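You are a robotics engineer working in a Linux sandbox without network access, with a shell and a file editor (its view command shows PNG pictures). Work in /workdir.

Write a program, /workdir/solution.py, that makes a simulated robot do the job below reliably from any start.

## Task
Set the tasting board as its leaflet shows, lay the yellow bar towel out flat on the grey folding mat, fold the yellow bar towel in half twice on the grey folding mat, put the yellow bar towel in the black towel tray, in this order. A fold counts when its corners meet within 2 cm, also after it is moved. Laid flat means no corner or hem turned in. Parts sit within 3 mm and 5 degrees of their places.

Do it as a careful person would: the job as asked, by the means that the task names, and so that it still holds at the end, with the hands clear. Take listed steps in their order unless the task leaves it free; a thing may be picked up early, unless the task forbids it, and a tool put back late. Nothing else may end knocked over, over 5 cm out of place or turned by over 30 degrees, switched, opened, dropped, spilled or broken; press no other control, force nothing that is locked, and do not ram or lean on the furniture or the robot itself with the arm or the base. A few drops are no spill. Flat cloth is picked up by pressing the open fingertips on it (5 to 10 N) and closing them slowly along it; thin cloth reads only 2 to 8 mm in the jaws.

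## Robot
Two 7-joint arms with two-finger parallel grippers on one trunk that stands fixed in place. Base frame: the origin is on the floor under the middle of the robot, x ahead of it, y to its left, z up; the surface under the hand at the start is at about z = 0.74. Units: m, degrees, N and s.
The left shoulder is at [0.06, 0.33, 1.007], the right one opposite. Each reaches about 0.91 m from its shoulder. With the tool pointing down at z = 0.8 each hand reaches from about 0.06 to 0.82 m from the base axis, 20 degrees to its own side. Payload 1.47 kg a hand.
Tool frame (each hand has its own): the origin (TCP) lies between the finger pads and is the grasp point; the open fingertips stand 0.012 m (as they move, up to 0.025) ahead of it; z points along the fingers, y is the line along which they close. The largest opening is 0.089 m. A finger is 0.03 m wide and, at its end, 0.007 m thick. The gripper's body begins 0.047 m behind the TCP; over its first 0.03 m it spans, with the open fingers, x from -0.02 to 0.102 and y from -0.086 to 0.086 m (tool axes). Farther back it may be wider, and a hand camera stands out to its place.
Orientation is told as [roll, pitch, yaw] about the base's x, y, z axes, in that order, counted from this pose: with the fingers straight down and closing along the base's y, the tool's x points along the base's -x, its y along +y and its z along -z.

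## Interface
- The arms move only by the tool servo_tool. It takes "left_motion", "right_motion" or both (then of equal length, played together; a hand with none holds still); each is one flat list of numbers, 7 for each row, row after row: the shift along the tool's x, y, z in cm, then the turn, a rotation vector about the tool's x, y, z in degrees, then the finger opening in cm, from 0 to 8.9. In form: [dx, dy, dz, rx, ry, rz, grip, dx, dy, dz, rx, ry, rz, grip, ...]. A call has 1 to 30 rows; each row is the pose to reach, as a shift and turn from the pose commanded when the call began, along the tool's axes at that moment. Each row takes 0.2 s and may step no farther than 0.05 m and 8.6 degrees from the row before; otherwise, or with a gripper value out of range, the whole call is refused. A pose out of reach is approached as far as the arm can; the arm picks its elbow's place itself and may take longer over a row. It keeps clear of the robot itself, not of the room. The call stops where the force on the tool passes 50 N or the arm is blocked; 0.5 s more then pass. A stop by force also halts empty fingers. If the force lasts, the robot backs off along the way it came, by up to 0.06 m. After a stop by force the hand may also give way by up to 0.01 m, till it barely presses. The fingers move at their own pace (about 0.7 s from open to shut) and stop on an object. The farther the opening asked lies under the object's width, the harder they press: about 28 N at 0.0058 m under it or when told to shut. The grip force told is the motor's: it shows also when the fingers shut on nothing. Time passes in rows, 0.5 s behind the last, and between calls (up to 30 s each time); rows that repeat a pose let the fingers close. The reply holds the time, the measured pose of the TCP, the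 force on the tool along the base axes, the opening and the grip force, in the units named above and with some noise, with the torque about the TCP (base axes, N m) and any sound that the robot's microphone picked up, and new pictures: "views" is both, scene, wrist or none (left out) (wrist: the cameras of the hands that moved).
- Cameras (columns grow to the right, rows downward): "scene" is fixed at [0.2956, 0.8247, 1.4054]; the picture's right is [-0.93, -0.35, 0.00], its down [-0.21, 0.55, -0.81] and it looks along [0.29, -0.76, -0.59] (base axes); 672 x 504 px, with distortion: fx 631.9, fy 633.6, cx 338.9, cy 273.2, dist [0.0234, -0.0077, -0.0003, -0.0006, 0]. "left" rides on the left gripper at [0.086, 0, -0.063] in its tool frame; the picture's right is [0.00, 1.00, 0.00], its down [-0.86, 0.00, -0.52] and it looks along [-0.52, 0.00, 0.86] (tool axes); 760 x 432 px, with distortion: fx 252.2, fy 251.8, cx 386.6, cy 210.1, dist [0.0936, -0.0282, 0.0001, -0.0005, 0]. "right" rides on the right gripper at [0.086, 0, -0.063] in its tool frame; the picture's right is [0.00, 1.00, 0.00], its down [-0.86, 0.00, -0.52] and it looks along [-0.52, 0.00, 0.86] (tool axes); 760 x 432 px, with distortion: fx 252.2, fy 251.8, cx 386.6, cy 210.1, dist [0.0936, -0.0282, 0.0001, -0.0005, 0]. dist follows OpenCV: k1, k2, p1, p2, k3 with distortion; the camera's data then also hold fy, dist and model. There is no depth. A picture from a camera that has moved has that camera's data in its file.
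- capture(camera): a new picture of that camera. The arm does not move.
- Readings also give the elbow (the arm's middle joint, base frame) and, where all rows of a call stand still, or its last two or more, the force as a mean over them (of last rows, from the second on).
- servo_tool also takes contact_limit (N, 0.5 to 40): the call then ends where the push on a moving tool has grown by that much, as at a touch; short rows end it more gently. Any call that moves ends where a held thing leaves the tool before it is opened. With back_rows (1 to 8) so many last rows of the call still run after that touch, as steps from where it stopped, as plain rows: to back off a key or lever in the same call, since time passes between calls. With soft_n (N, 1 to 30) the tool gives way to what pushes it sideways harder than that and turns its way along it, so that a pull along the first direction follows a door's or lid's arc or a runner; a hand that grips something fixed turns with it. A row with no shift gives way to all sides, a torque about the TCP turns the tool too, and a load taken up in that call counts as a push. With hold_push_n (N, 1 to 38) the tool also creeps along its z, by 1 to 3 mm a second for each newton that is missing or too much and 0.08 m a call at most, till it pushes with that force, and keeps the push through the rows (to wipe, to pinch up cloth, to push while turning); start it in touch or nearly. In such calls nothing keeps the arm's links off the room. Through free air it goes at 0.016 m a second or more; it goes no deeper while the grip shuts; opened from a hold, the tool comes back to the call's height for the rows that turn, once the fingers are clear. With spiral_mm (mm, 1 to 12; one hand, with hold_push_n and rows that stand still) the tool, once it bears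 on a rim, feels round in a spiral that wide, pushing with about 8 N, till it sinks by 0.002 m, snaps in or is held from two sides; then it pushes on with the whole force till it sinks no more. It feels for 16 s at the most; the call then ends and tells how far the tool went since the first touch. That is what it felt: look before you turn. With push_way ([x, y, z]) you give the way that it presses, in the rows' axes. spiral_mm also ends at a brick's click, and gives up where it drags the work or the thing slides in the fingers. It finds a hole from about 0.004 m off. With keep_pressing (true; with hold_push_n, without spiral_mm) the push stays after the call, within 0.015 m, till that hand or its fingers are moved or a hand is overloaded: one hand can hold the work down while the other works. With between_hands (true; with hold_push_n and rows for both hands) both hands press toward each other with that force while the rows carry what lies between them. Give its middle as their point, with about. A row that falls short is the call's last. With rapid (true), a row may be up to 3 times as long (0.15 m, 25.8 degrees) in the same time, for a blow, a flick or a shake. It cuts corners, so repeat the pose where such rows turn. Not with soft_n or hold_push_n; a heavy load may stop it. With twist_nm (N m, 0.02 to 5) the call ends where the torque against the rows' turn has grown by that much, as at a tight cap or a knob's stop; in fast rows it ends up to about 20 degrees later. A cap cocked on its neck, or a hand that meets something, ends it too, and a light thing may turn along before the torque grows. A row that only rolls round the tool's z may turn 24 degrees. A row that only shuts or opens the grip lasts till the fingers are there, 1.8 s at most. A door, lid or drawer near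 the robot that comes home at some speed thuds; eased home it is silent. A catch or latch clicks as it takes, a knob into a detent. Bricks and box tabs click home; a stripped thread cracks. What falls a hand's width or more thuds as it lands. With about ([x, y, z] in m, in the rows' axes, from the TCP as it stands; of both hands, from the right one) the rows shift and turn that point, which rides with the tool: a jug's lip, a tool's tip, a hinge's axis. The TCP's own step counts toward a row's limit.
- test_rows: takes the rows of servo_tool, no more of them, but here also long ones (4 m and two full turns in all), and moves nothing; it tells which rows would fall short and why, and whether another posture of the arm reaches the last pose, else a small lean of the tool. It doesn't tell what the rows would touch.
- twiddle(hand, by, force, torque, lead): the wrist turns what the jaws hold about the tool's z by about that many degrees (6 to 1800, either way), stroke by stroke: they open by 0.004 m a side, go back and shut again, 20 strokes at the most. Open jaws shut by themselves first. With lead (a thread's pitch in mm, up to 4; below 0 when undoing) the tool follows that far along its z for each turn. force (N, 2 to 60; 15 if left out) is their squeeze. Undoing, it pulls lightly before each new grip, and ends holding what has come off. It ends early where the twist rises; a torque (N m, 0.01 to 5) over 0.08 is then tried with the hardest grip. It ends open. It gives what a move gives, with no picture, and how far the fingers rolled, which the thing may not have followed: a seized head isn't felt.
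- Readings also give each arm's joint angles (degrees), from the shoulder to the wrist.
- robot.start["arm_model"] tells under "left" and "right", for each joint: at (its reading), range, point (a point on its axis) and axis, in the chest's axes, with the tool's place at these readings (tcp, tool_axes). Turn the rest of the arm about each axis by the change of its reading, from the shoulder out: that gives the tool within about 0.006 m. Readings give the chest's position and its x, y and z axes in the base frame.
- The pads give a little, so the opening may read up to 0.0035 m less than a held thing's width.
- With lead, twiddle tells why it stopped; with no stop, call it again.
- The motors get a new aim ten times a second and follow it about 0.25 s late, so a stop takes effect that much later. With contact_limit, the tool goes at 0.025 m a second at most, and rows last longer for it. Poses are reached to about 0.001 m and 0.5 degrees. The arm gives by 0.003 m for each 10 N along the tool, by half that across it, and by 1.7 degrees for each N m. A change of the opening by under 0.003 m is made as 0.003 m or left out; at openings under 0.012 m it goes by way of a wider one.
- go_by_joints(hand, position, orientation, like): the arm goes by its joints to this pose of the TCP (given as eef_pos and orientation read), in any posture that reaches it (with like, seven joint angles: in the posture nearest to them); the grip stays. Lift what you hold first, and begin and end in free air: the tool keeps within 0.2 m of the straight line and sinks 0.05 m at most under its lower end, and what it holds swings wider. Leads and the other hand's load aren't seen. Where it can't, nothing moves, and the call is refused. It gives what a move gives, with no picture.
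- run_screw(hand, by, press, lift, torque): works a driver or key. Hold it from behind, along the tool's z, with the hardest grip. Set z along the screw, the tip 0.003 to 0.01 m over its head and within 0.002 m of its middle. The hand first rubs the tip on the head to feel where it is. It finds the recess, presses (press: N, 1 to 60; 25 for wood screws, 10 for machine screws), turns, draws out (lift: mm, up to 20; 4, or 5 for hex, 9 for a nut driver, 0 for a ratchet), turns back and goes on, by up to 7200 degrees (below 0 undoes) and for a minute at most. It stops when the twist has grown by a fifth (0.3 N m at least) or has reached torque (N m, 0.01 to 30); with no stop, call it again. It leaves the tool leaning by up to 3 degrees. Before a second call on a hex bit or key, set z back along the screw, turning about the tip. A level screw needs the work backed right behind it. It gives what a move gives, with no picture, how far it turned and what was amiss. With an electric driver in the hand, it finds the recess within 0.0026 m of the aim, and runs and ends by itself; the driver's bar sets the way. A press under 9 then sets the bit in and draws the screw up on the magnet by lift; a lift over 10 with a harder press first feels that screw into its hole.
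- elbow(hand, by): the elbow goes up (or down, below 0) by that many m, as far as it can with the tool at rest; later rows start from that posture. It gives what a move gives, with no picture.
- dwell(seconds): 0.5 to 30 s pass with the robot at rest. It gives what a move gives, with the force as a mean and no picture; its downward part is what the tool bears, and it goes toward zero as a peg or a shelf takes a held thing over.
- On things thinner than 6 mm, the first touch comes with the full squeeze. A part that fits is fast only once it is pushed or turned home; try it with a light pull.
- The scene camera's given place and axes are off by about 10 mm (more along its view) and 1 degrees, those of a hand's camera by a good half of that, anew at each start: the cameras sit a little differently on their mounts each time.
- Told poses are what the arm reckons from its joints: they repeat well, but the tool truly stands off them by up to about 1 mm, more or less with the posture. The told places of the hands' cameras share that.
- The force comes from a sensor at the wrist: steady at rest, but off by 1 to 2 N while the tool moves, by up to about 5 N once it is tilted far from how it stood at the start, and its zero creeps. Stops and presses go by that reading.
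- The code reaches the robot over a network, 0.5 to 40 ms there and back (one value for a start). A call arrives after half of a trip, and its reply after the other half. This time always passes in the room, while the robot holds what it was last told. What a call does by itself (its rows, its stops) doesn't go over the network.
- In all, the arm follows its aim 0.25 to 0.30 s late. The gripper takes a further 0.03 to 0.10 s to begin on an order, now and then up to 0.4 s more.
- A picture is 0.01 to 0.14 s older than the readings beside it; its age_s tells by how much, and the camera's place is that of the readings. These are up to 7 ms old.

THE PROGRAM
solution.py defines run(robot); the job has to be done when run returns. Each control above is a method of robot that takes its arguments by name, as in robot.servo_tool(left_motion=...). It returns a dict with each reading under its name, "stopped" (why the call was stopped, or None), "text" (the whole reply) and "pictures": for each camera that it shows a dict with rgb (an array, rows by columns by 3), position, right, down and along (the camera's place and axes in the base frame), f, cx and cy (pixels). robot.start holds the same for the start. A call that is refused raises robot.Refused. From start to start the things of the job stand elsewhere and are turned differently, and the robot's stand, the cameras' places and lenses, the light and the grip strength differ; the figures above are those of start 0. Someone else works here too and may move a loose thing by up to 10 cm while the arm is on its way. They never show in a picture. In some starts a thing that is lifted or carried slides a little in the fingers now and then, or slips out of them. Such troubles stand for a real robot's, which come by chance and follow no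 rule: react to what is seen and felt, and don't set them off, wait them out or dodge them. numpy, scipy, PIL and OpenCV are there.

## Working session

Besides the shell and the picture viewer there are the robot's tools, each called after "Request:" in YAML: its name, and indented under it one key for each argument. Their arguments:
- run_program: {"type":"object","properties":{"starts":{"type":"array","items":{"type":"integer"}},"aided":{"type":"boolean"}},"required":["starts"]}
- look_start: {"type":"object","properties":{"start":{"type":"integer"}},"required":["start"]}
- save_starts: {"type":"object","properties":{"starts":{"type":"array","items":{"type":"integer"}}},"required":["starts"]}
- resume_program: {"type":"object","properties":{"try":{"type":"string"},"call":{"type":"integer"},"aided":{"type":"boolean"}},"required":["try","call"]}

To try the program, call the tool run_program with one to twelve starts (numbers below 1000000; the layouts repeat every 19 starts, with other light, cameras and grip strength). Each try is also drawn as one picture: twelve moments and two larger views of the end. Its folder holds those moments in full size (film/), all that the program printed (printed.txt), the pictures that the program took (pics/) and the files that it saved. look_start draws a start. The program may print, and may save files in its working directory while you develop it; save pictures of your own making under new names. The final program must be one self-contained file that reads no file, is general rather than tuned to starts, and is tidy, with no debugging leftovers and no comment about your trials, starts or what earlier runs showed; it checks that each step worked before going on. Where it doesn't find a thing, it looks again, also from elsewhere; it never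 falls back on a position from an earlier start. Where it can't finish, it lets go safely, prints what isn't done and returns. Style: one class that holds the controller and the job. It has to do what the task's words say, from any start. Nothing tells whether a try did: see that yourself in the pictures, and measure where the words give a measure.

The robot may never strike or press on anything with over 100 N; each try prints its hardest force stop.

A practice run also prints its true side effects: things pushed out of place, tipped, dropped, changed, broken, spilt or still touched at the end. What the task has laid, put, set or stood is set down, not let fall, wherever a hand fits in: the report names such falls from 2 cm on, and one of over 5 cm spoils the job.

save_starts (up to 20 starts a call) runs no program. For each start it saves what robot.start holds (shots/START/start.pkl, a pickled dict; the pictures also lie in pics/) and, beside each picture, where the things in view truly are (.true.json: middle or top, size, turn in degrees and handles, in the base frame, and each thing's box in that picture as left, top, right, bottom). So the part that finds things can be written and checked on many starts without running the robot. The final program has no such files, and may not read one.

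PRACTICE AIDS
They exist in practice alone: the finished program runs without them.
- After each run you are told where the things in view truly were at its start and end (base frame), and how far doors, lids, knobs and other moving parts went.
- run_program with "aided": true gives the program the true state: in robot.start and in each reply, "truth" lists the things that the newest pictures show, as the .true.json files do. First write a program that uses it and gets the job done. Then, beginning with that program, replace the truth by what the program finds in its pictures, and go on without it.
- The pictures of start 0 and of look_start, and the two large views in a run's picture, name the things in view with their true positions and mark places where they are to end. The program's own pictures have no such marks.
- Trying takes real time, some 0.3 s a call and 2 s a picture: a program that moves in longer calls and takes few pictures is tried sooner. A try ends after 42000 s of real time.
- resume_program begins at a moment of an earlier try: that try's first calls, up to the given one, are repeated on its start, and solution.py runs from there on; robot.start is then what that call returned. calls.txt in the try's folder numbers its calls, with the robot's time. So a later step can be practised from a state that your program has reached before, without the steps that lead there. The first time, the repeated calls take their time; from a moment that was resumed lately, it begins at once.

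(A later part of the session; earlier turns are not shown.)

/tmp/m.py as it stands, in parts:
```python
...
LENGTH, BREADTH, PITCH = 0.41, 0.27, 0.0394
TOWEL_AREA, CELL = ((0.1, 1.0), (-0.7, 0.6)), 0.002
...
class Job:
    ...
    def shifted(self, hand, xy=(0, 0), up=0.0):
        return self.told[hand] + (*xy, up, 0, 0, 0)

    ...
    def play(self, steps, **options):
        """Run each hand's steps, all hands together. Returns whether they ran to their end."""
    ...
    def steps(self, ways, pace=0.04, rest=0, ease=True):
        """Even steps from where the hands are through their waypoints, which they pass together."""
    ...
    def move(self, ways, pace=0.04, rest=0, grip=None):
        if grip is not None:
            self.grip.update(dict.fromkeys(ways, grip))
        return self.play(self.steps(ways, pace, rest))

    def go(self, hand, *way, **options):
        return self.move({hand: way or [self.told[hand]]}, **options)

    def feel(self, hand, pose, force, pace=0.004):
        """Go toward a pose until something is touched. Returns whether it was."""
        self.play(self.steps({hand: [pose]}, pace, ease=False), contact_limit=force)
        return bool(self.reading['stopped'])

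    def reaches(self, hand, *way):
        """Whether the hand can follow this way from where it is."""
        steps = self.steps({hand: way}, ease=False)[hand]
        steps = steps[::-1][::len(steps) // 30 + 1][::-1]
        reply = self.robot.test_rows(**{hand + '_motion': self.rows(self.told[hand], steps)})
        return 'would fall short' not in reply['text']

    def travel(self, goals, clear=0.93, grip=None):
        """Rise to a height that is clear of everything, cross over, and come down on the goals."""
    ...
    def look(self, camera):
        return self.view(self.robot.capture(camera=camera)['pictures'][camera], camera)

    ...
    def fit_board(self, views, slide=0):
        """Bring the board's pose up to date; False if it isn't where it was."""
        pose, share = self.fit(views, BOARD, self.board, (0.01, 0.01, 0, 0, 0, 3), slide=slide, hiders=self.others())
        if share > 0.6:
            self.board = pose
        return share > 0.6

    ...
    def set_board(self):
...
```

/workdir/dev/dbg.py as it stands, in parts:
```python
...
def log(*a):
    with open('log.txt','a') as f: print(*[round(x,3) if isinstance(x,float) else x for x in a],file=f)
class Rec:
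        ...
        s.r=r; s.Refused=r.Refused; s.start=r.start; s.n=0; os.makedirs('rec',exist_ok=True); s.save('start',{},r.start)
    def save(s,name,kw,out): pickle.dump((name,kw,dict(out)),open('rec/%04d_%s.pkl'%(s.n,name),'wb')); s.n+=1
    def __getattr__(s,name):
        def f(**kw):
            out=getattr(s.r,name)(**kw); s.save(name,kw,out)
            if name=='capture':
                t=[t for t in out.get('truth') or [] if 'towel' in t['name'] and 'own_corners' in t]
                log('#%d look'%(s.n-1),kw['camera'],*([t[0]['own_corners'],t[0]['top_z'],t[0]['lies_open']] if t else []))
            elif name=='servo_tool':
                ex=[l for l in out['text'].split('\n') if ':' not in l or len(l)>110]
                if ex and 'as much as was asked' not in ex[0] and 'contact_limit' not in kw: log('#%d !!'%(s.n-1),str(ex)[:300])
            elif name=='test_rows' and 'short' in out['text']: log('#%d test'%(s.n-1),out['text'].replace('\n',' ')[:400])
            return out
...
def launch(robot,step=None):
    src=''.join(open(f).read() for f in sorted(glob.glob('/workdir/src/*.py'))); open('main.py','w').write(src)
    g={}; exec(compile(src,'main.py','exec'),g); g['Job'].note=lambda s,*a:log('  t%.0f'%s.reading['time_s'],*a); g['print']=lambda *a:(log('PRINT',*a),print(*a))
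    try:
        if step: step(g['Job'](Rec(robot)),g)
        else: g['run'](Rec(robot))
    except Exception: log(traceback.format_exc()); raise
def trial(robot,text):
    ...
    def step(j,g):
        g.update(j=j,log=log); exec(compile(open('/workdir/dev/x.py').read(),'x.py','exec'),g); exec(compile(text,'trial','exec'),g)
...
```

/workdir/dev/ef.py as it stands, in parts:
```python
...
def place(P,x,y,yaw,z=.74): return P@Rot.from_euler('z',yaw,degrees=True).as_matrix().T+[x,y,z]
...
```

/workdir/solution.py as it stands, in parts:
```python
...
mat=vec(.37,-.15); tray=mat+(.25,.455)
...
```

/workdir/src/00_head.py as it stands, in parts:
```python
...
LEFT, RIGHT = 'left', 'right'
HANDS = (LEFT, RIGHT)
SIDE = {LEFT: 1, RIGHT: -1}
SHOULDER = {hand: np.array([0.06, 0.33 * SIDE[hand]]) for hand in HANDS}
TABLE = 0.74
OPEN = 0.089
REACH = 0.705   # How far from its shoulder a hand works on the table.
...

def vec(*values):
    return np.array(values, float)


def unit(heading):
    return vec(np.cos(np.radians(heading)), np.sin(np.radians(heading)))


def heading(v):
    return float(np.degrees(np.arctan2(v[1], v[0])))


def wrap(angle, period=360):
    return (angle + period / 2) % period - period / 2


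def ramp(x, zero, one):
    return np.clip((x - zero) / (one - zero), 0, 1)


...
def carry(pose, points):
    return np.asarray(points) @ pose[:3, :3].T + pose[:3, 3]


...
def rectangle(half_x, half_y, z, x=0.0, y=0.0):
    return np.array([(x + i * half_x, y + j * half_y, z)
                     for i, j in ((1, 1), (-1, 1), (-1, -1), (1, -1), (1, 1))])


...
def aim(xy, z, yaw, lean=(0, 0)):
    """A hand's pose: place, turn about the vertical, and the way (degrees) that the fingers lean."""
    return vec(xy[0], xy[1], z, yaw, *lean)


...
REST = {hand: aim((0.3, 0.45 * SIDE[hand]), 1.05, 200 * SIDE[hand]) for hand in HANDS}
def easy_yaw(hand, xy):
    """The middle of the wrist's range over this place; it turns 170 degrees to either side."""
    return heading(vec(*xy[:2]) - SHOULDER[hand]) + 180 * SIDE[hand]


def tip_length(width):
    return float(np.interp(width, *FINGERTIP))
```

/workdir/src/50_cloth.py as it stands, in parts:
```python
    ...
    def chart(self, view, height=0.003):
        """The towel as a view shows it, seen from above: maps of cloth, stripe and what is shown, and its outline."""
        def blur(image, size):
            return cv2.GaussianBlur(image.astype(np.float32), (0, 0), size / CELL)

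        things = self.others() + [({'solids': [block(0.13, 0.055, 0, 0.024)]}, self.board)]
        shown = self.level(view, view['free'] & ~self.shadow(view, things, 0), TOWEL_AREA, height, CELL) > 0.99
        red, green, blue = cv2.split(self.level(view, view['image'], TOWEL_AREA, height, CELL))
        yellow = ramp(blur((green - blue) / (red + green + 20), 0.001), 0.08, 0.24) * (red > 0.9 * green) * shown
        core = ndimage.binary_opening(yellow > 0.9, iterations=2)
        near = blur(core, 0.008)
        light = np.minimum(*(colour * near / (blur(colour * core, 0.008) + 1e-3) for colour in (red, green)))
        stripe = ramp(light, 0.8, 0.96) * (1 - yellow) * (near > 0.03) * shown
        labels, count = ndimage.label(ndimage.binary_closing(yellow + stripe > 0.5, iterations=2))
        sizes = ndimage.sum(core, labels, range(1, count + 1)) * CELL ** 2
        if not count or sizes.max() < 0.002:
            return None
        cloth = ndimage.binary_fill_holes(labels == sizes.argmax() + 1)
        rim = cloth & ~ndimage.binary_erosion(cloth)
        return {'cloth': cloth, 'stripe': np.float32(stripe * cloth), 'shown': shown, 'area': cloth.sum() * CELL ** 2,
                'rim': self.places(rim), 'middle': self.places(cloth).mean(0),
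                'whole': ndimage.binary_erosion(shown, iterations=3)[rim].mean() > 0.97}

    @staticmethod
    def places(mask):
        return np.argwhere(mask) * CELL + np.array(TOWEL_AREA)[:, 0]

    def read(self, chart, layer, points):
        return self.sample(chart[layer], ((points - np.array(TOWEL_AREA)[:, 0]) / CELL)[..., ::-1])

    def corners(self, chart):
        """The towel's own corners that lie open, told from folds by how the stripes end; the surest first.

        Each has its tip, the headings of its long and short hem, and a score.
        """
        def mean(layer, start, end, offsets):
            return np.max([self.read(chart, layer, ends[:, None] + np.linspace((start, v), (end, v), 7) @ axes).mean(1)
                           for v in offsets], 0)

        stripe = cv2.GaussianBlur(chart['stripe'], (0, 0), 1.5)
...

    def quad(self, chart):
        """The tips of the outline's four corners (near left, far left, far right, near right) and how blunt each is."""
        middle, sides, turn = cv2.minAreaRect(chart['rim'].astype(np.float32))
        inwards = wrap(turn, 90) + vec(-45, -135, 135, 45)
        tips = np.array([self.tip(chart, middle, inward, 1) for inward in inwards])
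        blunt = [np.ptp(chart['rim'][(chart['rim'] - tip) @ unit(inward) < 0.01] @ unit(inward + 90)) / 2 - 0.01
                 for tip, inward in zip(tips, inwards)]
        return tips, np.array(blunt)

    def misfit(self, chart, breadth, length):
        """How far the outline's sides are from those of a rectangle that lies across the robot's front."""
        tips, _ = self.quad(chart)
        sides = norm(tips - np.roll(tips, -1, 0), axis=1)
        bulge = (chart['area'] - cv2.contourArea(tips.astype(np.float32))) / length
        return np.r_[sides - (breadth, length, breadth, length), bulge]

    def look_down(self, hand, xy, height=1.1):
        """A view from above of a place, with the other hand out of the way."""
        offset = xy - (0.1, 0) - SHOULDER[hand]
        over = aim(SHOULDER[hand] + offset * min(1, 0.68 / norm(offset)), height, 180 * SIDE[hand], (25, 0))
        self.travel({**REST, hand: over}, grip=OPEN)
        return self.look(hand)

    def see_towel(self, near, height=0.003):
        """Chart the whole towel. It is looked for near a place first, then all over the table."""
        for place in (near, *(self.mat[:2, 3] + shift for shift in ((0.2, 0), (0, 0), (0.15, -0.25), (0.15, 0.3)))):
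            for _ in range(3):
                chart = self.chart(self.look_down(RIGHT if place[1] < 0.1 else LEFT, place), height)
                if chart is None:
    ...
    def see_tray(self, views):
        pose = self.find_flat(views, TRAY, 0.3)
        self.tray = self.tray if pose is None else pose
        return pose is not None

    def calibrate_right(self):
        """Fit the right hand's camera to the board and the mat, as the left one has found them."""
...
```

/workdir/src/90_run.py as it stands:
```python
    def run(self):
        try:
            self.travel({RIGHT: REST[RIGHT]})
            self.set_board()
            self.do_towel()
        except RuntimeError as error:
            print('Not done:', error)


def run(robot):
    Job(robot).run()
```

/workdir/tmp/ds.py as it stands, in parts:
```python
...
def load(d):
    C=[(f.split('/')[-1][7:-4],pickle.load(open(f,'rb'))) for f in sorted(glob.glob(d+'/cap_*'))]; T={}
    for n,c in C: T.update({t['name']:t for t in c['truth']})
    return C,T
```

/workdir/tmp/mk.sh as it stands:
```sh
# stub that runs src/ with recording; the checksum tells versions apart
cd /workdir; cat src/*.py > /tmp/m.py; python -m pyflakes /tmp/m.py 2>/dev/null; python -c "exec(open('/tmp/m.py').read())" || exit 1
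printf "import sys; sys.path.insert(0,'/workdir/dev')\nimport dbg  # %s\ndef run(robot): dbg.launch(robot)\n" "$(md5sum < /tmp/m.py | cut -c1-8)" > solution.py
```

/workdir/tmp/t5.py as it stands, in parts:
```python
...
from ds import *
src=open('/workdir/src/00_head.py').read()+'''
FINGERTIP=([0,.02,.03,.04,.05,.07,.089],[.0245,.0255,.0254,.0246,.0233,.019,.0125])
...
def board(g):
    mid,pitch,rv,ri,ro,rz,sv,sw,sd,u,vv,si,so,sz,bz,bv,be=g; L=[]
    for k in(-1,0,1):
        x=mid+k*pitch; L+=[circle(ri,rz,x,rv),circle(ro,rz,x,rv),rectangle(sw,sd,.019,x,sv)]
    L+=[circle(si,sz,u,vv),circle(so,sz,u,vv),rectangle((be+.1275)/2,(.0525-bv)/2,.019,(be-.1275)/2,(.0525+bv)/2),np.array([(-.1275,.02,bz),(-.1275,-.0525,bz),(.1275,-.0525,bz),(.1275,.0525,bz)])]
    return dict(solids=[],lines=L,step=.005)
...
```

View /workdir/tmp/o.png

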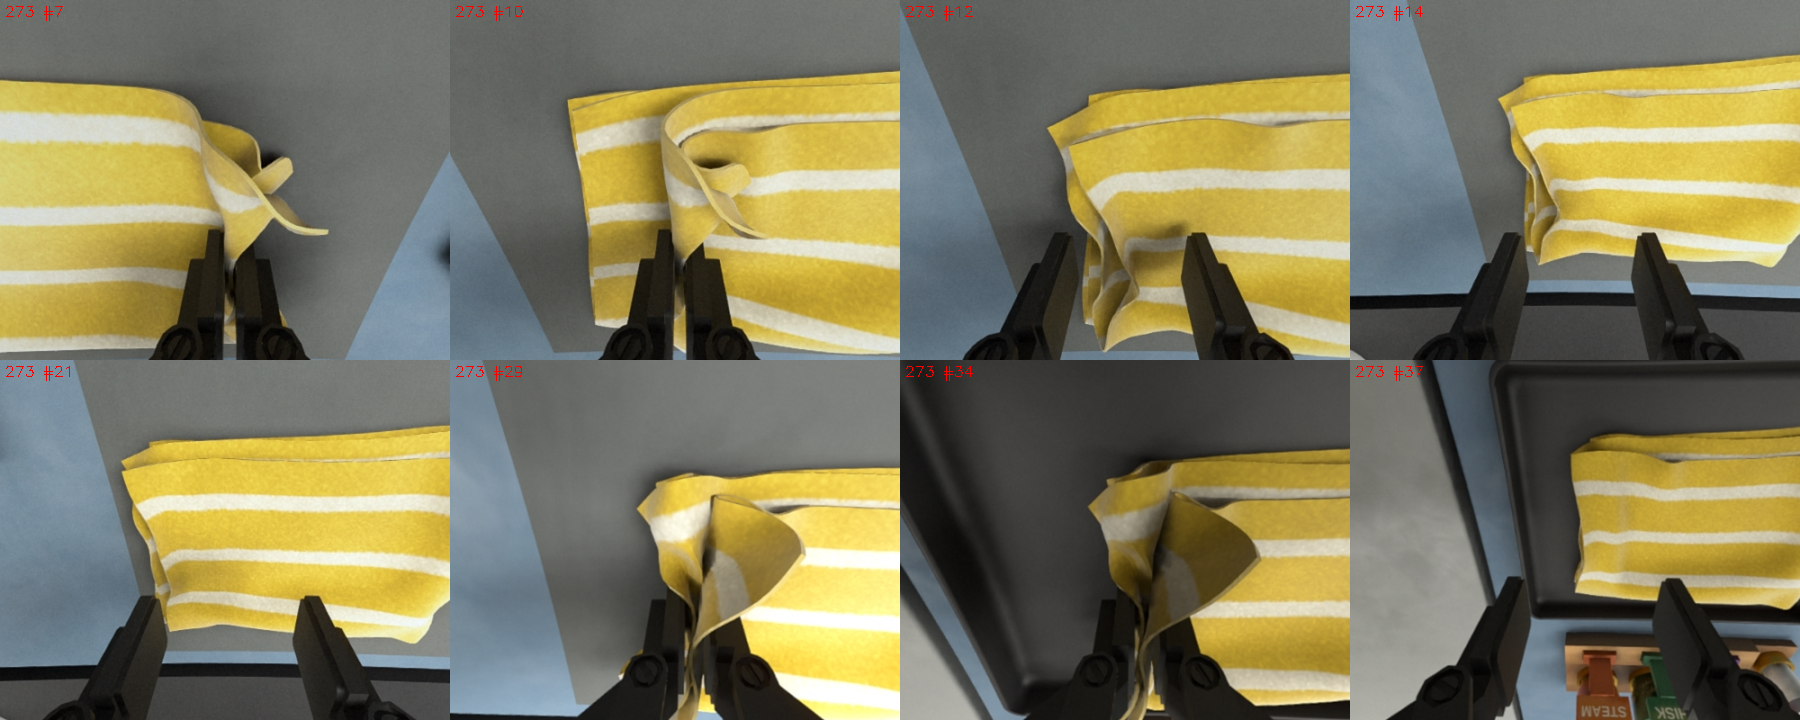

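```bash
cd /workdir; cp src/60_towel.py tmp/60_old.py; cat tmp/ed.py; python - <<'E'
import re
p='/workdir/src/50_cloth.py'; s=open(p).read()
s=s.replace("""        rim = cloth & ~ndimage.binary_erosion(cloth)
        return {'cloth': cloth, 'stripe': np.float32(stripe * cloth), 'shown': shown, 'area': cloth.sum() * CELL ** 2,
                'rim': self.places(rim), 'middle': self.places(cloth).mean(0),
                'whole': ndimage.binary_erosion(shown, iterations=3)[rim].mean() > 0.97}
""","""        rim, clear = cloth & ~ndimage.binary_erosion(cloth), ndimage.binary_erosion(shown, iterations=2)
        return {'cloth': cloth, 'stripe': np.float32(stripe * cloth), 'area': cloth.sum() * CELL ** 2,
                'rim': self.places(rim), 'free rim': self.places(rim & clear), 'middle': self.places(cloth).mean(0),
                'whole': clear[rim].mean() > 0.97}
""")
s=s.replace('''    def quad(self, chart):''','''    @staticmethod
    def edge(chart, near, inward):
        """Where the outline crosses a heading within 3 cm of a place."""
        depth, aside = ((chart['free rim'] - near) @ unit(way) for way in (inward, inward + 90))
        depth = depth[(abs(depth) < 0.03) & (abs(aside) < 0.015)]
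        if len(depth) < 4:
            raise Mishap('the towel is not where it was')
        return near + (np.median(depth) - CELL / 2) * unit(inward)

    def end(self, chart, corner, inset):
        """The point of the short edge at a corner that lies that far from the long hem."""
        along = 0.03 * unit(corner['long'])
        hem = self.edge(chart, corner['tip'] + along, corner['short'])
        return self.edge(chart, hem - along + inset * unit(corner['short']), corner['long'])

    def quad(self, chart):''')
a=s.index('    def quad(self, chart):'); b=s.index('    def look_down(')
s=s[:a]+'''    def quad(self, chart):
        """The four corners of the outline (near left, far left, far right, near right), each with how blunt it is."""
        middle, _, turn = cv2.minAreaRect(chart['rim'].astype(np.float32))
        inwards = wrap(turn, 90) + vec(-45, -135, 135, 45)
        tips = [self.tip(chart, middle, inward, 1) for inward in inwards]
        corners = []
        for i, (tip, inward) in enumerate(zip(tips, inwards)):
            short, long = map(heading, sorted((tips[i - 1] - tip, tips[i - 3] - tip), key=norm))
            blunt = np.ptp(chart['rim'][(chart['rim'] - tip) @ unit(inward) < 0.01] @ unit(inward + 90)) / 2 - 0.01
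            corners.append({'tip': tip, 'long': long, 'short': short, 'blunt': blunt,
                            'score': ramp(blunt, 0.05, 0), 'on top': False})
        return corners

    def misfit(self, chart, breadth, length):
        """How far the outline's sides and area are from those of a rectangle that lies across the robot's front."""
        tips = np.array([corner['tip'] for corner in self.quad(chart)])
        sides = norm(tips - np.roll(tips, -1, 0), axis=1)
        bulge = (chart['area'] - cv2.contourArea(tips.astype(np.float32))) / length
        return np.r_[sides - (breadth, length, breadth, length), bulge]

    def see_close(self, hand, height=0.003):
        """Chart what the hand's camera shows of the towel."""
        chart = self.chart(self.look(hand), height)
        if chart is None:
            raise Mishap('the towel is not where it was')
        return chart

'''+s[b:]
open(p,'w').write(s)
p='/workdir/src/00_head.py'; s=open(p).read()
s=s.replace('''def ramp(x, zero, one):''','''def diagonal(corner):
    """The heading from a corner of the towel into the cloth."""
    return corner['long'] + wrap(corner['short'] - corner['long']) / 2


def ramp(x, zero, one):''')
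s=s.replace('''def vec(*values):''','''Mishap = RuntimeError


def vec(*values):''')
open(p,'w').write(s)
E
cat > src/60_towel.py <<'E'

    # ------------------------------------------------------------------ handling cloth

    def holds(self, hand):
        return self.grip[hand] == 0 and self.width(hand) > 0.0008

    def hover(self, spots, width, clear=0.93):
        """Bring hands over their (place, yaw), at a height for a close look."""
        if not self.travel({hand: aim(xy, 0.86, yaw) for hand, (xy, yaw) in spots.items()}, clear, width):
            raise Mishap('a hand does not reach the towel')

    def touch_down(self, spots, width):
        """Set the fingertips of each hand on the cloth at its (place, yaw)."""
        def fingers(hand, up):
            return aim(spots[hand][0], TABLE + tip_length(width) + up, spots[hand][1])

        self.move({hand: [fingers(hand, 0.06), fingers(hand, 0.025)] for hand in spots}, grip=width)
        for hand in spots:
            if norm(self.pose(hand)[:2] - spots[hand][0]) > 0.005 or not self.feel(hand, fingers(hand, -0.01), 2):
                raise Mishap('a hand does not reach the towel')

    def work_fingers(self, outward, widths, **options):
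        """Take the fingers through some openings. Toward a hand's heading, only the finger on that side moves."""
        self.play({hand: [(self.shifted(hand, (0, 0) if way is None else (width - widths[0]) / 2 * unit(way)), width)
                          for width in widths] for hand, way in outward.items()}, **options)

    def gather(self, spots, span, force, outward=None):
        """Press the open fingertips on the cloth and close them slowly along it."""
        self.touch_down(spots, span)
        self.work_fingers(dict.fromkeys(spots, outward), (span, *np.linspace(span, 0.013, int(span / 0.007)), 0, 0, 0),
                          hold_push_n=force)
        self.move({hand: [self.shifted(hand, up=0.008)] for hand in spots}, rest=1)
        self.note('gather', [round(self.width(hand) * 1000, 1) for hand in spots])
        return min(map(self.width, spots))

    def pinch(self, hand, edge, inward, yaw, depth, force):
        """Pin the cloth with one fingertip, that deep inside an edge, and sweep the edge up to it with the other."""
        span = depth + 0.01
        return self.gather({hand: (edge + (depth - span / 2) * unit(inward), yaw)}, span, force, inward + 180)

    def release(self, outward, span=0.05):
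        """Open toward each hand's heading, so that the pinched cloth springs flat, and rise."""
        self.work_fingers(outward, (0, *np.linspace(0.013, span, 4), span, span))
        self.move({hand: [self.shifted(hand, up=0.08)] for hand in outward}, pace=0.02)

    def sweep(self, ways, **options):
        """Move hands that hold the towel. If one loses it they go on; False once neither has it."""
        for _ in range(3):
            if self.move(ways, **options) or not any(map(self.holds, ways)):
                break
            lead = next(iter(ways))
            last = np.argmin([norm(pose[:3] - self.told[lead][:3]) for pose in ways[lead]])
            ways = {hand: way[min(last + 1, len(way) - 1):] for hand, way in ways.items()}
        return any(map(self.holds, ways))

    def let_go(self):
        """Set down whatever the hands hold, and draw them back."""
        for hand in HANDS:
            if self.holds(hand) or (self.held and hand == LEFT):
                self.go(hand, aim(self.told[hand], max(min(self.told[hand][2], 0.87), 0.78), self.told[hand][3]), pace=0.02)
                self.feel(hand, aim(self.told[hand], 0.76, self.told[hand][3]), 2)
                self.go(hand, grip=0.06, rest=4)
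        self.held = None
        self.travel(REST)

    # ------------------------------------------------------------------ laying the towel out

    def board_end(self):
        """How far to the right the board reaches."""
        return carry(self.board, rectangle(0.1275, 0.0525, 0))[:, 1].min()

    def towel_place(self):
        """The middle of the open towel's place on the mat, clear of the board."""
        x, y = self.mat[:2, 3]
        return vec(x, np.clip(self.board_end() - 0.235, y - 0.038, y))

    def make_room(self):
        """Nudge the board to the left, by less than 5 cm, if it covers the towel's place on the mat."""
        shift = min(self.mat[1, 3] + 0.225 - self.board_end(), 0.044)
        if shift < 0.03:
            return
        way = 90 + wrap(heading(self.board[:2, 0]) - 90, 180)
        end = self.board[:2, 3] - 0.1275 * unit(way)

        def fingers(past, z):
            return aim(end + (past - 0.02) * unit(way), z, way, 20 * unit(way))

        self.travel({**REST, LEFT: fingers(-0.03, 0.88)}, grip=0.06)
        if self.fit_board([self.look(LEFT)], slide=4):
            end = self.board[:2, 3] - 0.1275 * unit(way)
            self.go(LEFT, fingers(-0.015, TABLE + 0.0285), pace=0.02)
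            self.feel(LEFT, fingers(shift, TABLE + 0.0285), 15)
            self.go(LEFT, fingers(-0.015, 0.79), fingers(-0.015, 0.9))
        self.set_board()

    def has_room(self, hand, xy, spare=0.0):
        """Whether the hand can pinch at this place, clear of the tray and the board."""
        gaps = [(abs(carry(np.linalg.inv(pose), (*xy, TABLE))[:2]) - half).max()
                for pose, half in ((self.tray, (0.12, 0.155)), (self.board, (0.14, 0.08)))]
        return min(gaps) > 0 and 0.17 < norm(xy - SHOULDER[hand]) < REACH + spare and xy[0] > self.mat[0, 3] - 0.19

    def pair_plan(self, pair):
        """How good two corners are for lifting the towel, the hem between them, and each hand's first and last yaw."""
        line = pair[LEFT]['tip'] - pair[RIGHT]['tip']
        swing = wrap(90 - heading(line))
        along = {hem: all(abs(wrap(corner[hem] - heading(-SIDE[hand] * line))) < 25 for hand, corner in pair.items())
                 for hem in ('long', 'short')}
        hem = 'long' if norm(line) > 0.29 or along['long'] else 'short'
        worth = pair[LEFT]['score'] * pair[RIGHT]['score'] * (1 + along['long']) * (1 - abs(swing) / 900)
        yaws = {}
        for hand, corner in pair.items():
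            bend = wrap(corner[hem] - corner['short' if hem == 'long' else 'long'])
            turn = swing + wrap(-135 * SIDE[hand] - corner[hem] - bend / 2 - swing)
            lasts = vec(225, 45)[:1 + (hem == 'long')] * SIDE[hand]
            last = min(lasts, key=lambda last: abs(last - turn - easy_yaw(hand, corner['tip'])))
            yaws[hand] = last - turn, last
            worth *= (abs(last - turn - easy_yaw(hand, corner['tip'])) < 160) * (1 - 0.08 * (bend * SIDE[hand] > 0))
            worth *= line @ unit(heading(corner['tip'] - SHOULDER[hand]) + 90) > 0.1
        return worth * (abs(swing) < 115) * (0.1 < norm(line) < LENGTH + 0.03), hem, yaws

    def take_corner(self, hand, corner, yaw):
        """Pinch a corner, after a close look at it."""
        inward = diagonal(corner)
        for depth in (0.036, 0.042):
            self.hover({hand: (corner['tip'] + 0.012 * unit(inward), yaw)}, depth + 0.01, clear=0.93 * (depth < 0.04))
            chart = self.see_close(hand)
            tips = [self.tip(chart, corner['tip'], inward, 0.05)]
            if corner['on top']:
                tips = [seen['tip'] for seen in self.corners(chart) if abs(wrap(seen['long'] - corner['long'])) < 30]
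            tips = [tip for tip in tips if norm(tip - corner['tip']) < 0.03]
            self.note('corner', hand, corner['tip'], tips)
            if not tips:
                break
            if self.pinch(hand, tips[0], inward, yaw, depth, 5) > 0.0016:
                return
            self.release({hand: inward + 180})
        raise Mishap('a corner of the towel is missed')

    def take_pair(self, pair, yaws):
        """Pinch a corner with each hand. The first one makes way for the second, or draws it into reach."""
        first, second = sorted(HANDS, key=lambda hand: pair[hand]['tip'][0])
        line = pair[first]['tip'] - pair[second]['tip']
        away = unit(heading(line))
        self.travel({second: REST[second]})
        self.take_corner(first, pair[first], yaws[first])
        if norm(line) < 0.25:
            self.go(first, aim(self.told[first][:2] + 0.02 * away, 0.78, yaws[first], -30 * away))
        else:
            draw = np.clip(1.3 * (norm(pair[second]['tip'] - SHOULDER[second]) - REACH + 0.015), 0, 0.09) * away
            self.go(first, self.shifted(first, draw, 0.015), pace=0.015)
            pair[second]['tip'] = pair[second]['tip'] + draw
        self.take_corner(second, pair[second], yaws[second])

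    def tauten(self, hang, gap):
        """Draw the hands apart till the hem between them pulls. Returns the gap at which it is just slack."""
        def pull():
            return (self.reading['right_force'][1] - self.reading['left_force'][1]) / 2

        slack = pull()
        while gap < LENGTH and all(map(self.holds, HANDS)) and pull() - slack < 0.7:
            gap += 0.006
            self.move({hand: [hang(hand, gap)] for hand in HANDS}, rest=2)
        self.note('taut', gap, pull() - slack)
        return gap - 0.002 - 0.002 * np.clip(pull() - slack, 0, 4)

    def spread(self, yaws, hem):
        """Lift the towel by what the hands hold till it hangs free, and draw it down flat toward the robot."""
        def station(hand, gap, share):
            """A hand's pose on the slope, from 1 at its top to 0 at its end."""
            x, y = self.towel_place()
            if hem == 'long':
                drop, lean, end = 0.255, 28, (x - 0.11, y)
            else:
                drop, lean, end = 0.38, 60, (max(0.27, x - 0.15), min(y + 0.05, -0.13))
            back, up, lean = (np.interp(share, (0, 0.1, 0.8, 0.95, 1), values) for values in (
                (0, 0.03, drop - 0.025, drop + 0.06, drop + 0.06), (0.008, 0.025, drop - 0.035, drop + 0.01, drop + 0.03),
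                (0, 0, 0.9 * lean, lean, lean)))
            inward = 12 * (hem == 'short') * min(1, 5 * up)
            return aim(vec(*end) + (back, SIDE[hand] * gap / 2), 0.766 + up, yaws[hand], (lean, -SIDE[hand] * inward))

        def lift(hand, share, rise):
            start, end = self.told[hand], station(hand, gap, 1)
            pose = start + (end - start) * (share, share, rise, share, rise, share)
            if len(yaws) == 2:
                line = self.told[LEFT][:2] - self.told[RIGHT][:2]
                turned = unit(heading(line) + share * wrap(90 - heading(line))) * (norm(line) + share * (gap - norm(line)))
                pose[:2] += SIDE[hand] / 2 * (turned - (1 - share) * line - share * vec(0, gap))
            return pose

        gap = {'long': 0.35, 'short': 0.22}[hem] * (len(yaws) - 1)
        course = (0, 0.2), (0.15, 0.65), (0.4, 0.85), (0.7, 0.95), (1, 1)
        if not self.sweep({hand: [lift(hand, *knot) for knot in course] for hand in yaws}, pace=0.03, rest=4):
            return
        if all(map(self.holds, HANDS)):
            gap = self.tauten(lambda hand, gap: station(hand, gap, 1), gap)
            hem = 'long' if gap > 0.32 else 'short'
        if self.sweep({hand: [station(hand, gap, share) for share in (1, 0.95, 0.8, 0.1, 0)] for hand in yaws}, pace=0.03):
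            self.release({hand: 135 * SIDE[hand] for hand in yaws if self.holds(hand)})

    def shove(self, hand, xy, shift):
        """Press the open fingertips on the towel and slide it as it lies."""
        yaw = easy_yaw(hand, xy) + wrap(heading(shift) - easy_yaw(hand, xy), 180)
        self.travel({other: REST[other] for other in HANDS if other != hand})
        self.hover({hand: (xy, yaw)}, 0.06)
        self.touch_down({hand: (xy, yaw)}, 0.06)
        self.play(self.steps({hand: [self.told[hand], self.shifted(hand, shift)]}, pace=0.008), hold_push_n=6)
        self.go(hand, self.shifted(hand, up=0.08), pace=0.02)

    def stroke(self, corner):
        """Stroke a curled corner outward with shut fingers, and press it down."""
        def fingers(depth, up):
            return aim(corner['tip'] + depth * unit(inward), TABLE + tip_length(0) + up, yaw)

        inward = diagonal(corner)
        hand = LEFT if corner['tip'][1] > self.mat[1, 3] else RIGHT
        yaw = easy_yaw(hand, corner['tip']) + wrap(inward + 90 - easy_yaw(hand, corner['tip']), 180)
        self.travel({**REST, hand: fingers(0.045, 0.06)}, grip=0)
        self.go(hand, fingers(0.045, 0.006), pace=0.02)
        self.go(hand, fingers(0.002, 0.006), pace=0.006)
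        self.feel(hand, fingers(0.002, -0.01), 5)
        self.go(hand, self.shifted(hand, up=0.06), pace=0.02)

    def lies_open(self, chart, slack):
        """Whether the whole towel lies along the mat and on it."""
        tips = np.array([(*corner['tip'], TABLE) for corner in self.quad(chart)])
        beyond = abs(carry(np.linalg.inv(self.mat), tips)[:, :2]) - (0.17, 0.245)
        return abs(self.misfit(chart, BREADTH, LENGTH)).max() < slack and beyond.max() < 0.012

    def open_further(self, chart):
        """Take one step toward the open towel."""
        if min(abs(self.misfit(chart, *sides)).max() for sides in ((BREADTH, LENGTH), (LENGTH, BREADTH))) < 0.04:
            corners = self.quad(chart)
        else:
            corners = self.corners(chart)
        self.note('corners', [(c['tip'], round(float(c['score']), 2)) for c in corners[:5]])
        plans = [(*self.pair_plan(pair), pair) for pair in
                 (dict(zip(HANDS, two)) for two in itertools.permutations(corners, 2))
                 if all(self.has_room(hand, corner['tip'], 0.07) for hand, corner in pair.items())]
        worth, hem, yaws, pair = max(plans, key=lambda plan: plan[0], default=(0,) * 4)
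        if worth < 0.3:
            raise Mishap('no pair')
        self.note('pair', worth, hem, yaws, [c['tip'] for c in pair.values()])
        hand = max(HANDS, key=lambda hand: norm(pair[hand]['tip'] - SHOULDER[hand]))
        way = SHOULDER[hand] - pair[hand]['tip']
        if norm(way) > REACH and norm(pair[LEFT]['tip'] - pair[RIGHT]['tip']) < 0.25:
            shift = (norm(way) - REACH + 0.015) * unit(heading(way))
            self.shove(hand, pair[hand]['tip'] + 0.06 * unit(heading(way)), shift)
            return
        self.take_pair(pair, {hand: yaws[hand][0] for hand in HANDS})
        self.spread({hand: yaws[hand][1] for hand in HANDS}, hem)

    def lay_out(self):
        """Lay the towel out flat on the mat and return its chart."""
        strokes = 0
        for _ in range(6):
            chart = self.see_towel(self.towel_place() + (0.12, 0.03))
            curled = [corner for corner in self.quad(chart) if corner['blunt'] > 0.0035]
            self.note('flat?', 'blunt', vec(*[c['blunt'] for c in self.quad(chart)]) * 1000, 'misfit', self.misfit(chart, BREADTH, LENGTH) * 1000)
            if self.lies_open(chart, 0.015) and not curled:
                return chart
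            try:
                if self.lies_open(chart, 0.035) and curled and strokes < 2:
                    strokes += 1
                    for corner in curled:
                        self.stroke(corner)
                else:
                    strokes = 0
                    self.open_further(chart)
            except Mishap as error:
                self.note('mishap', error)
                self.let_go()
        raise RuntimeError('the towel does not lie flat')

    # ------------------------------------------------------------------ folding and stowing

    def fold_lengthwise(self, chart):
        """Lift the towel's long middle line at both ends, and draw the hanging halves down together."""
        def station(hand, back, up):
            return aim(self.towel_place() + (back, SIDE[hand] * gap / 2), 0.766 + up, 90 * SIDE[hand])

        corners = self.quad(chart)
        ends = {LEFT: corners[:2], RIGHT: corners[2:]}
        middles = {hand: (one['tip'] + other['tip']) / 2 for hand, (one, other) in ends.items()}
        way = heading(middles[LEFT] - middles[RIGHT])

        def spots():
            return {hand: (middles[hand] - 0.022 * SIDE[hand] * unit(way), way - 90 + 90 * SIDE[hand]) for hand in HANDS}

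        self.hover(spots(), OPEN)
        for hand in HANDS:
            close = self.see_close(hand)
            middles[hand] = np.mean([self.end(close, corner, BREADTH / 2) for corner in ends[hand]], 0)
        self.note('middles', middles)
        if self.gather(spots(), 0.05, 6) < 0.0016:
            self.release(dict.fromkeys(HANDS))
            raise Mishap('the middle of the towel is missed')
        gap = norm(self.told[LEFT][:2] - self.told[RIGHT][:2])
        self.sweep({hand: [self.shifted(hand, up=0.12), station(hand, 0.11, 0.146)] for hand in HANDS}, pace=0.02, rest=3)
        slope = (0.1, 0.136), (0, 0.09), (-0.085, 0.03), (-0.11, 0.005)
        self.sweep({hand: [station(hand, *knot) for knot in slope] for hand in HANDS}, pace=0.02, rest=1)
        self.release(dict.fromkeys(HANDS), 0.03)

    def take_end(self, hand, corner, depth, force, least):
        """Pinch all layers of the folded towel at the short edge beside its hems' corner."""
        inward = corner['long']
        yaw = 180 * SIDE[hand] + wrap(inward + 90, 180)
        self.travel({other: REST[other] for other in HANDS if other != hand})
        for more in (0, 0.005):
            self.hover({hand: (corner['tip'] + 0.055 * unit(corner['short']) + 0.02 * unit(inward), yaw)}, depth + 0.01)
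            edge = self.end(self.see_close(hand, 0.006), corner, 0.055)
            self.note('end', edge)
            if self.pinch(hand, edge, inward, yaw, depth + more, force) > least:
                return depth + more
            self.feel(hand, self.shifted(hand, up=-0.02), 2.5)
            self.release({hand: inward + 180}, depth)
        raise Mishap('not all layers of the towel are caught')

    def fold_across(self, chart):
        """With the right hand, turn the right end of the halved towel over onto the left one."""
        def over(edge):
            return aim(edge - 0.006 * unit(goal['short']) + (depth + 0.009) * unit(goal['long']), 0.782, goal['long'] - 90)

        _, goal, corner, _ = self.quad(chart)
        depth = self.take_end(RIGHT, corner, 0.048, 7, 0.003)
        start, end = self.told[RIGHT], over(goal['tip'] + 0.055 * unit(goal['short']))
        arch = (0.04, 0.02), (0.35, 0.1), (0.5, 0.112), (0.65, 0.1), (0.93, 0.03), (1, 0.004)
        if not self.sweep({RIGHT: [start + share * (end - start) + (0, 0, up, 0, 0, 0) for share, up in arch]}, pace=0.02):
            raise Mishap('the towel has slipped out')
        edge = self.end(self.see_close(RIGHT, 0.005), goal, 0.055)
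        self.note('landing', edge, (over(edge) - end)[:2] * 1000)
        self.go(RIGHT, over(edge), pace=0.005)
        self.feel(RIGHT, self.shifted(RIGHT, up=-0.03), 2.5)
        self.release({RIGHT: goal['long'] + 180})

    def stow(self, chart):
        """Take the folded towel by its hems, carry it around the board and draw it down into the tray."""
        def station(past, up):
            way = 90 + wrap(heading(self.tray[:2, 1]) - 90, 180)
            return reaching(aim(self.tray[:2, 3] + past * unit(way), 0.766 + up, way + 90))

        def reaching(pose):
            way = pose[:2] - SHOULDER[LEFT]
            lean = np.clip(260 * (norm(way) - REACH + 0.015 + 0.25 * max(pose[2] - 0.9, 0)), 0, 40)
            return aim(pose, pose[2], pose[3], lean * unit(heading(way)))

        corner = self.quad(chart)[1]
        self.see_tray([self.look_down(LEFT, self.tray[:2, 3])])
        drop = LENGTH / 2 - self.take_end(LEFT, corner, 0.06, 8, 0.0062)
        back = unit(corner['long'])
        around = aim((self.board[0, 3] + 0.12, self.board_end() - 0.03), 0.88 + drop, 180)
        self.sweep({LEFT: [self.shifted(LEFT, 0.02 * back, 0.06), self.shifted(LEFT, 0.03 * back, drop + 0.04),
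                           self.shifted(LEFT, 0.03 * back, drop + 0.11), reaching(around), station(-0.18, drop + 0.06)]},
                   pace=0.02, rest=3)
        self.note('tray seen', self.see_tray([self.look(LEFT)]), self.tray[:2, 3])
        slope = (-0.18, drop + 0.05), (-0.14, drop + 0.02), (-0.06, drop - 0.03), (0.02, 0.04), (0.045, 0.018)
        if not self.sweep({LEFT: [station(*knot) for knot in slope]}, pace=0.02, rest=1):
            raise Mishap('the towel has slipped out')
        self.release({LEFT: self.told[LEFT][3] - 90}, 0.06)

    def prepare(self):
        self.make_room()
        for shift in (0, 0.1, -0.1):
            if self.see_tray([self.look_down(LEFT, self.mat[:2, 3] + (0.25, 0.45 + shift))]):
                break
        self.calibrate_right()

    def do_towel(self):
        chart = self.lay_out()
        self.fold_lengthwise(chart)
        chart = self.see_towel(self.towel_place() - (0.06, 0), 0.006)
        self.note('FOLD1', self.misfit(chart, BREADTH / 2, LENGTH) * 1000)
        self.fold_across(chart)
        chart = self.see_towel(chart['middle'] + (0, 0.1), 0.01)
        self.note('FOLD2', self.misfit(chart, BREADTH / 2, LENGTH / 2) * 1000)
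        self.stow(chart)
        chart = self.chart(self.look_down(LEFT, self.tray[:2, 3], 1.0), 0.014)
        self.note('TRAY', self.misfit(chart, BREADTH / 2, LENGTH / 2) * 1000)
        self.travel(REST)
E
python - <<'E'
p='/workdir/src/90_run.py'; s=open(p).read()
s=s.replace("            self.do_towel()","            self.prepare()\n            self.do_towel()")
open(p,'w').write(s)
p='/workdir/dev/dbg.py'; s=open(p).read()
s=s.replace("""    def save(s,name,kw,out): pickle.dump((name,kw,dict(out)),open('rec/%04d_%s.pkl'%(s.n,name),'wb')); s.n+=1
""","""    job=None
    def save(s,name,kw,out):
        pickle.dump((name,kw,dict(out)),open('rec/%04d_%s.pkl'%(s.n,name),'wb'))
        if s.job and name=='capture': pickle.dump({k:v for k,v in s.job.__dict__.items() if k not in('robot','reading')},open('rec/state_%04d.pkl'%s.n,'wb'))
        s.n+=1
""")
s=s.replace("""                log('#%d look'%(s.n-1),kw['camera'],*([t[0]['own_corners'],t[0]['top_z'],t[0]['lies_open']] if t else []))
""","""                if t:
                    c=np.array(t[0]['own_corners']); d=[np.linalg.norm(c[a]-c[b]) for a,b in ((0,1),(3,2),(0,3),(1,2),(0,2),(1,3))]
                    t=[str(np.round(c*1000).astype(int).tolist()).replace(' ',''),'top',int(t[0]['top_z']*1000),'open',t[0]['lies_open'],'d',*[int(x*1000) for x in d]]
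                log('#%d look'%(s.n-1),kw['camera'],*t)
""")
s=s.replace("""        if step: step(g['Job'](Rec(robot)),g)
        else: g['run'](Rec(robot))
""","""        r=Rec(robot); j=r.job=g['Job'](r)
        if step: step(j,g)
        else: j.run()
""")
open(p,'w').write(s)
E
cat >> dev/x.py <<'E'
import pickle
def restore(run,idx):
    "take over what the job knew at a capture of an earlier try"
    j.__dict__.update(pickle.load(open('/workdir/runs/%s/rec/state_%04d.pkl'%(run,idx),'rb')))
E
sh tmp/mk.sh; python - <<'E'
for l in (0,4,6,9,15,10): print(l,[n for n in range(300,340) if n%19==l])
E
```

```text
import glob
def rep(a,b):
    hits=[f for f in glob.glob('/workdir/src/*.py') if a in open(f).read()]
    assert len(hits)==1 and open(hits[0]).read().count(a)==1,(hits,a)
    s=open(hits[0]).read(); open(hits[0],'w').write(s.replace(a,b))
def between(a,b,new):
    "replace from a up to (not including) b"
    hits=[f for f in glob.glob('/workdir/src/*.py') if a in open(f).read()]; assert len(hits)==1,(hits,a)
    s=open(hits[0]).read(); i=s.index(a); k=s.index(b,i+1) if b else len(s); open(hits[0],'w').write(s[:i]+new+s[k:])
0 [304, 323]
4 [308, 327]
6 [310, 329]
9 [313, 332]
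15 [300, 319, 338]
10 [314, 333]
```

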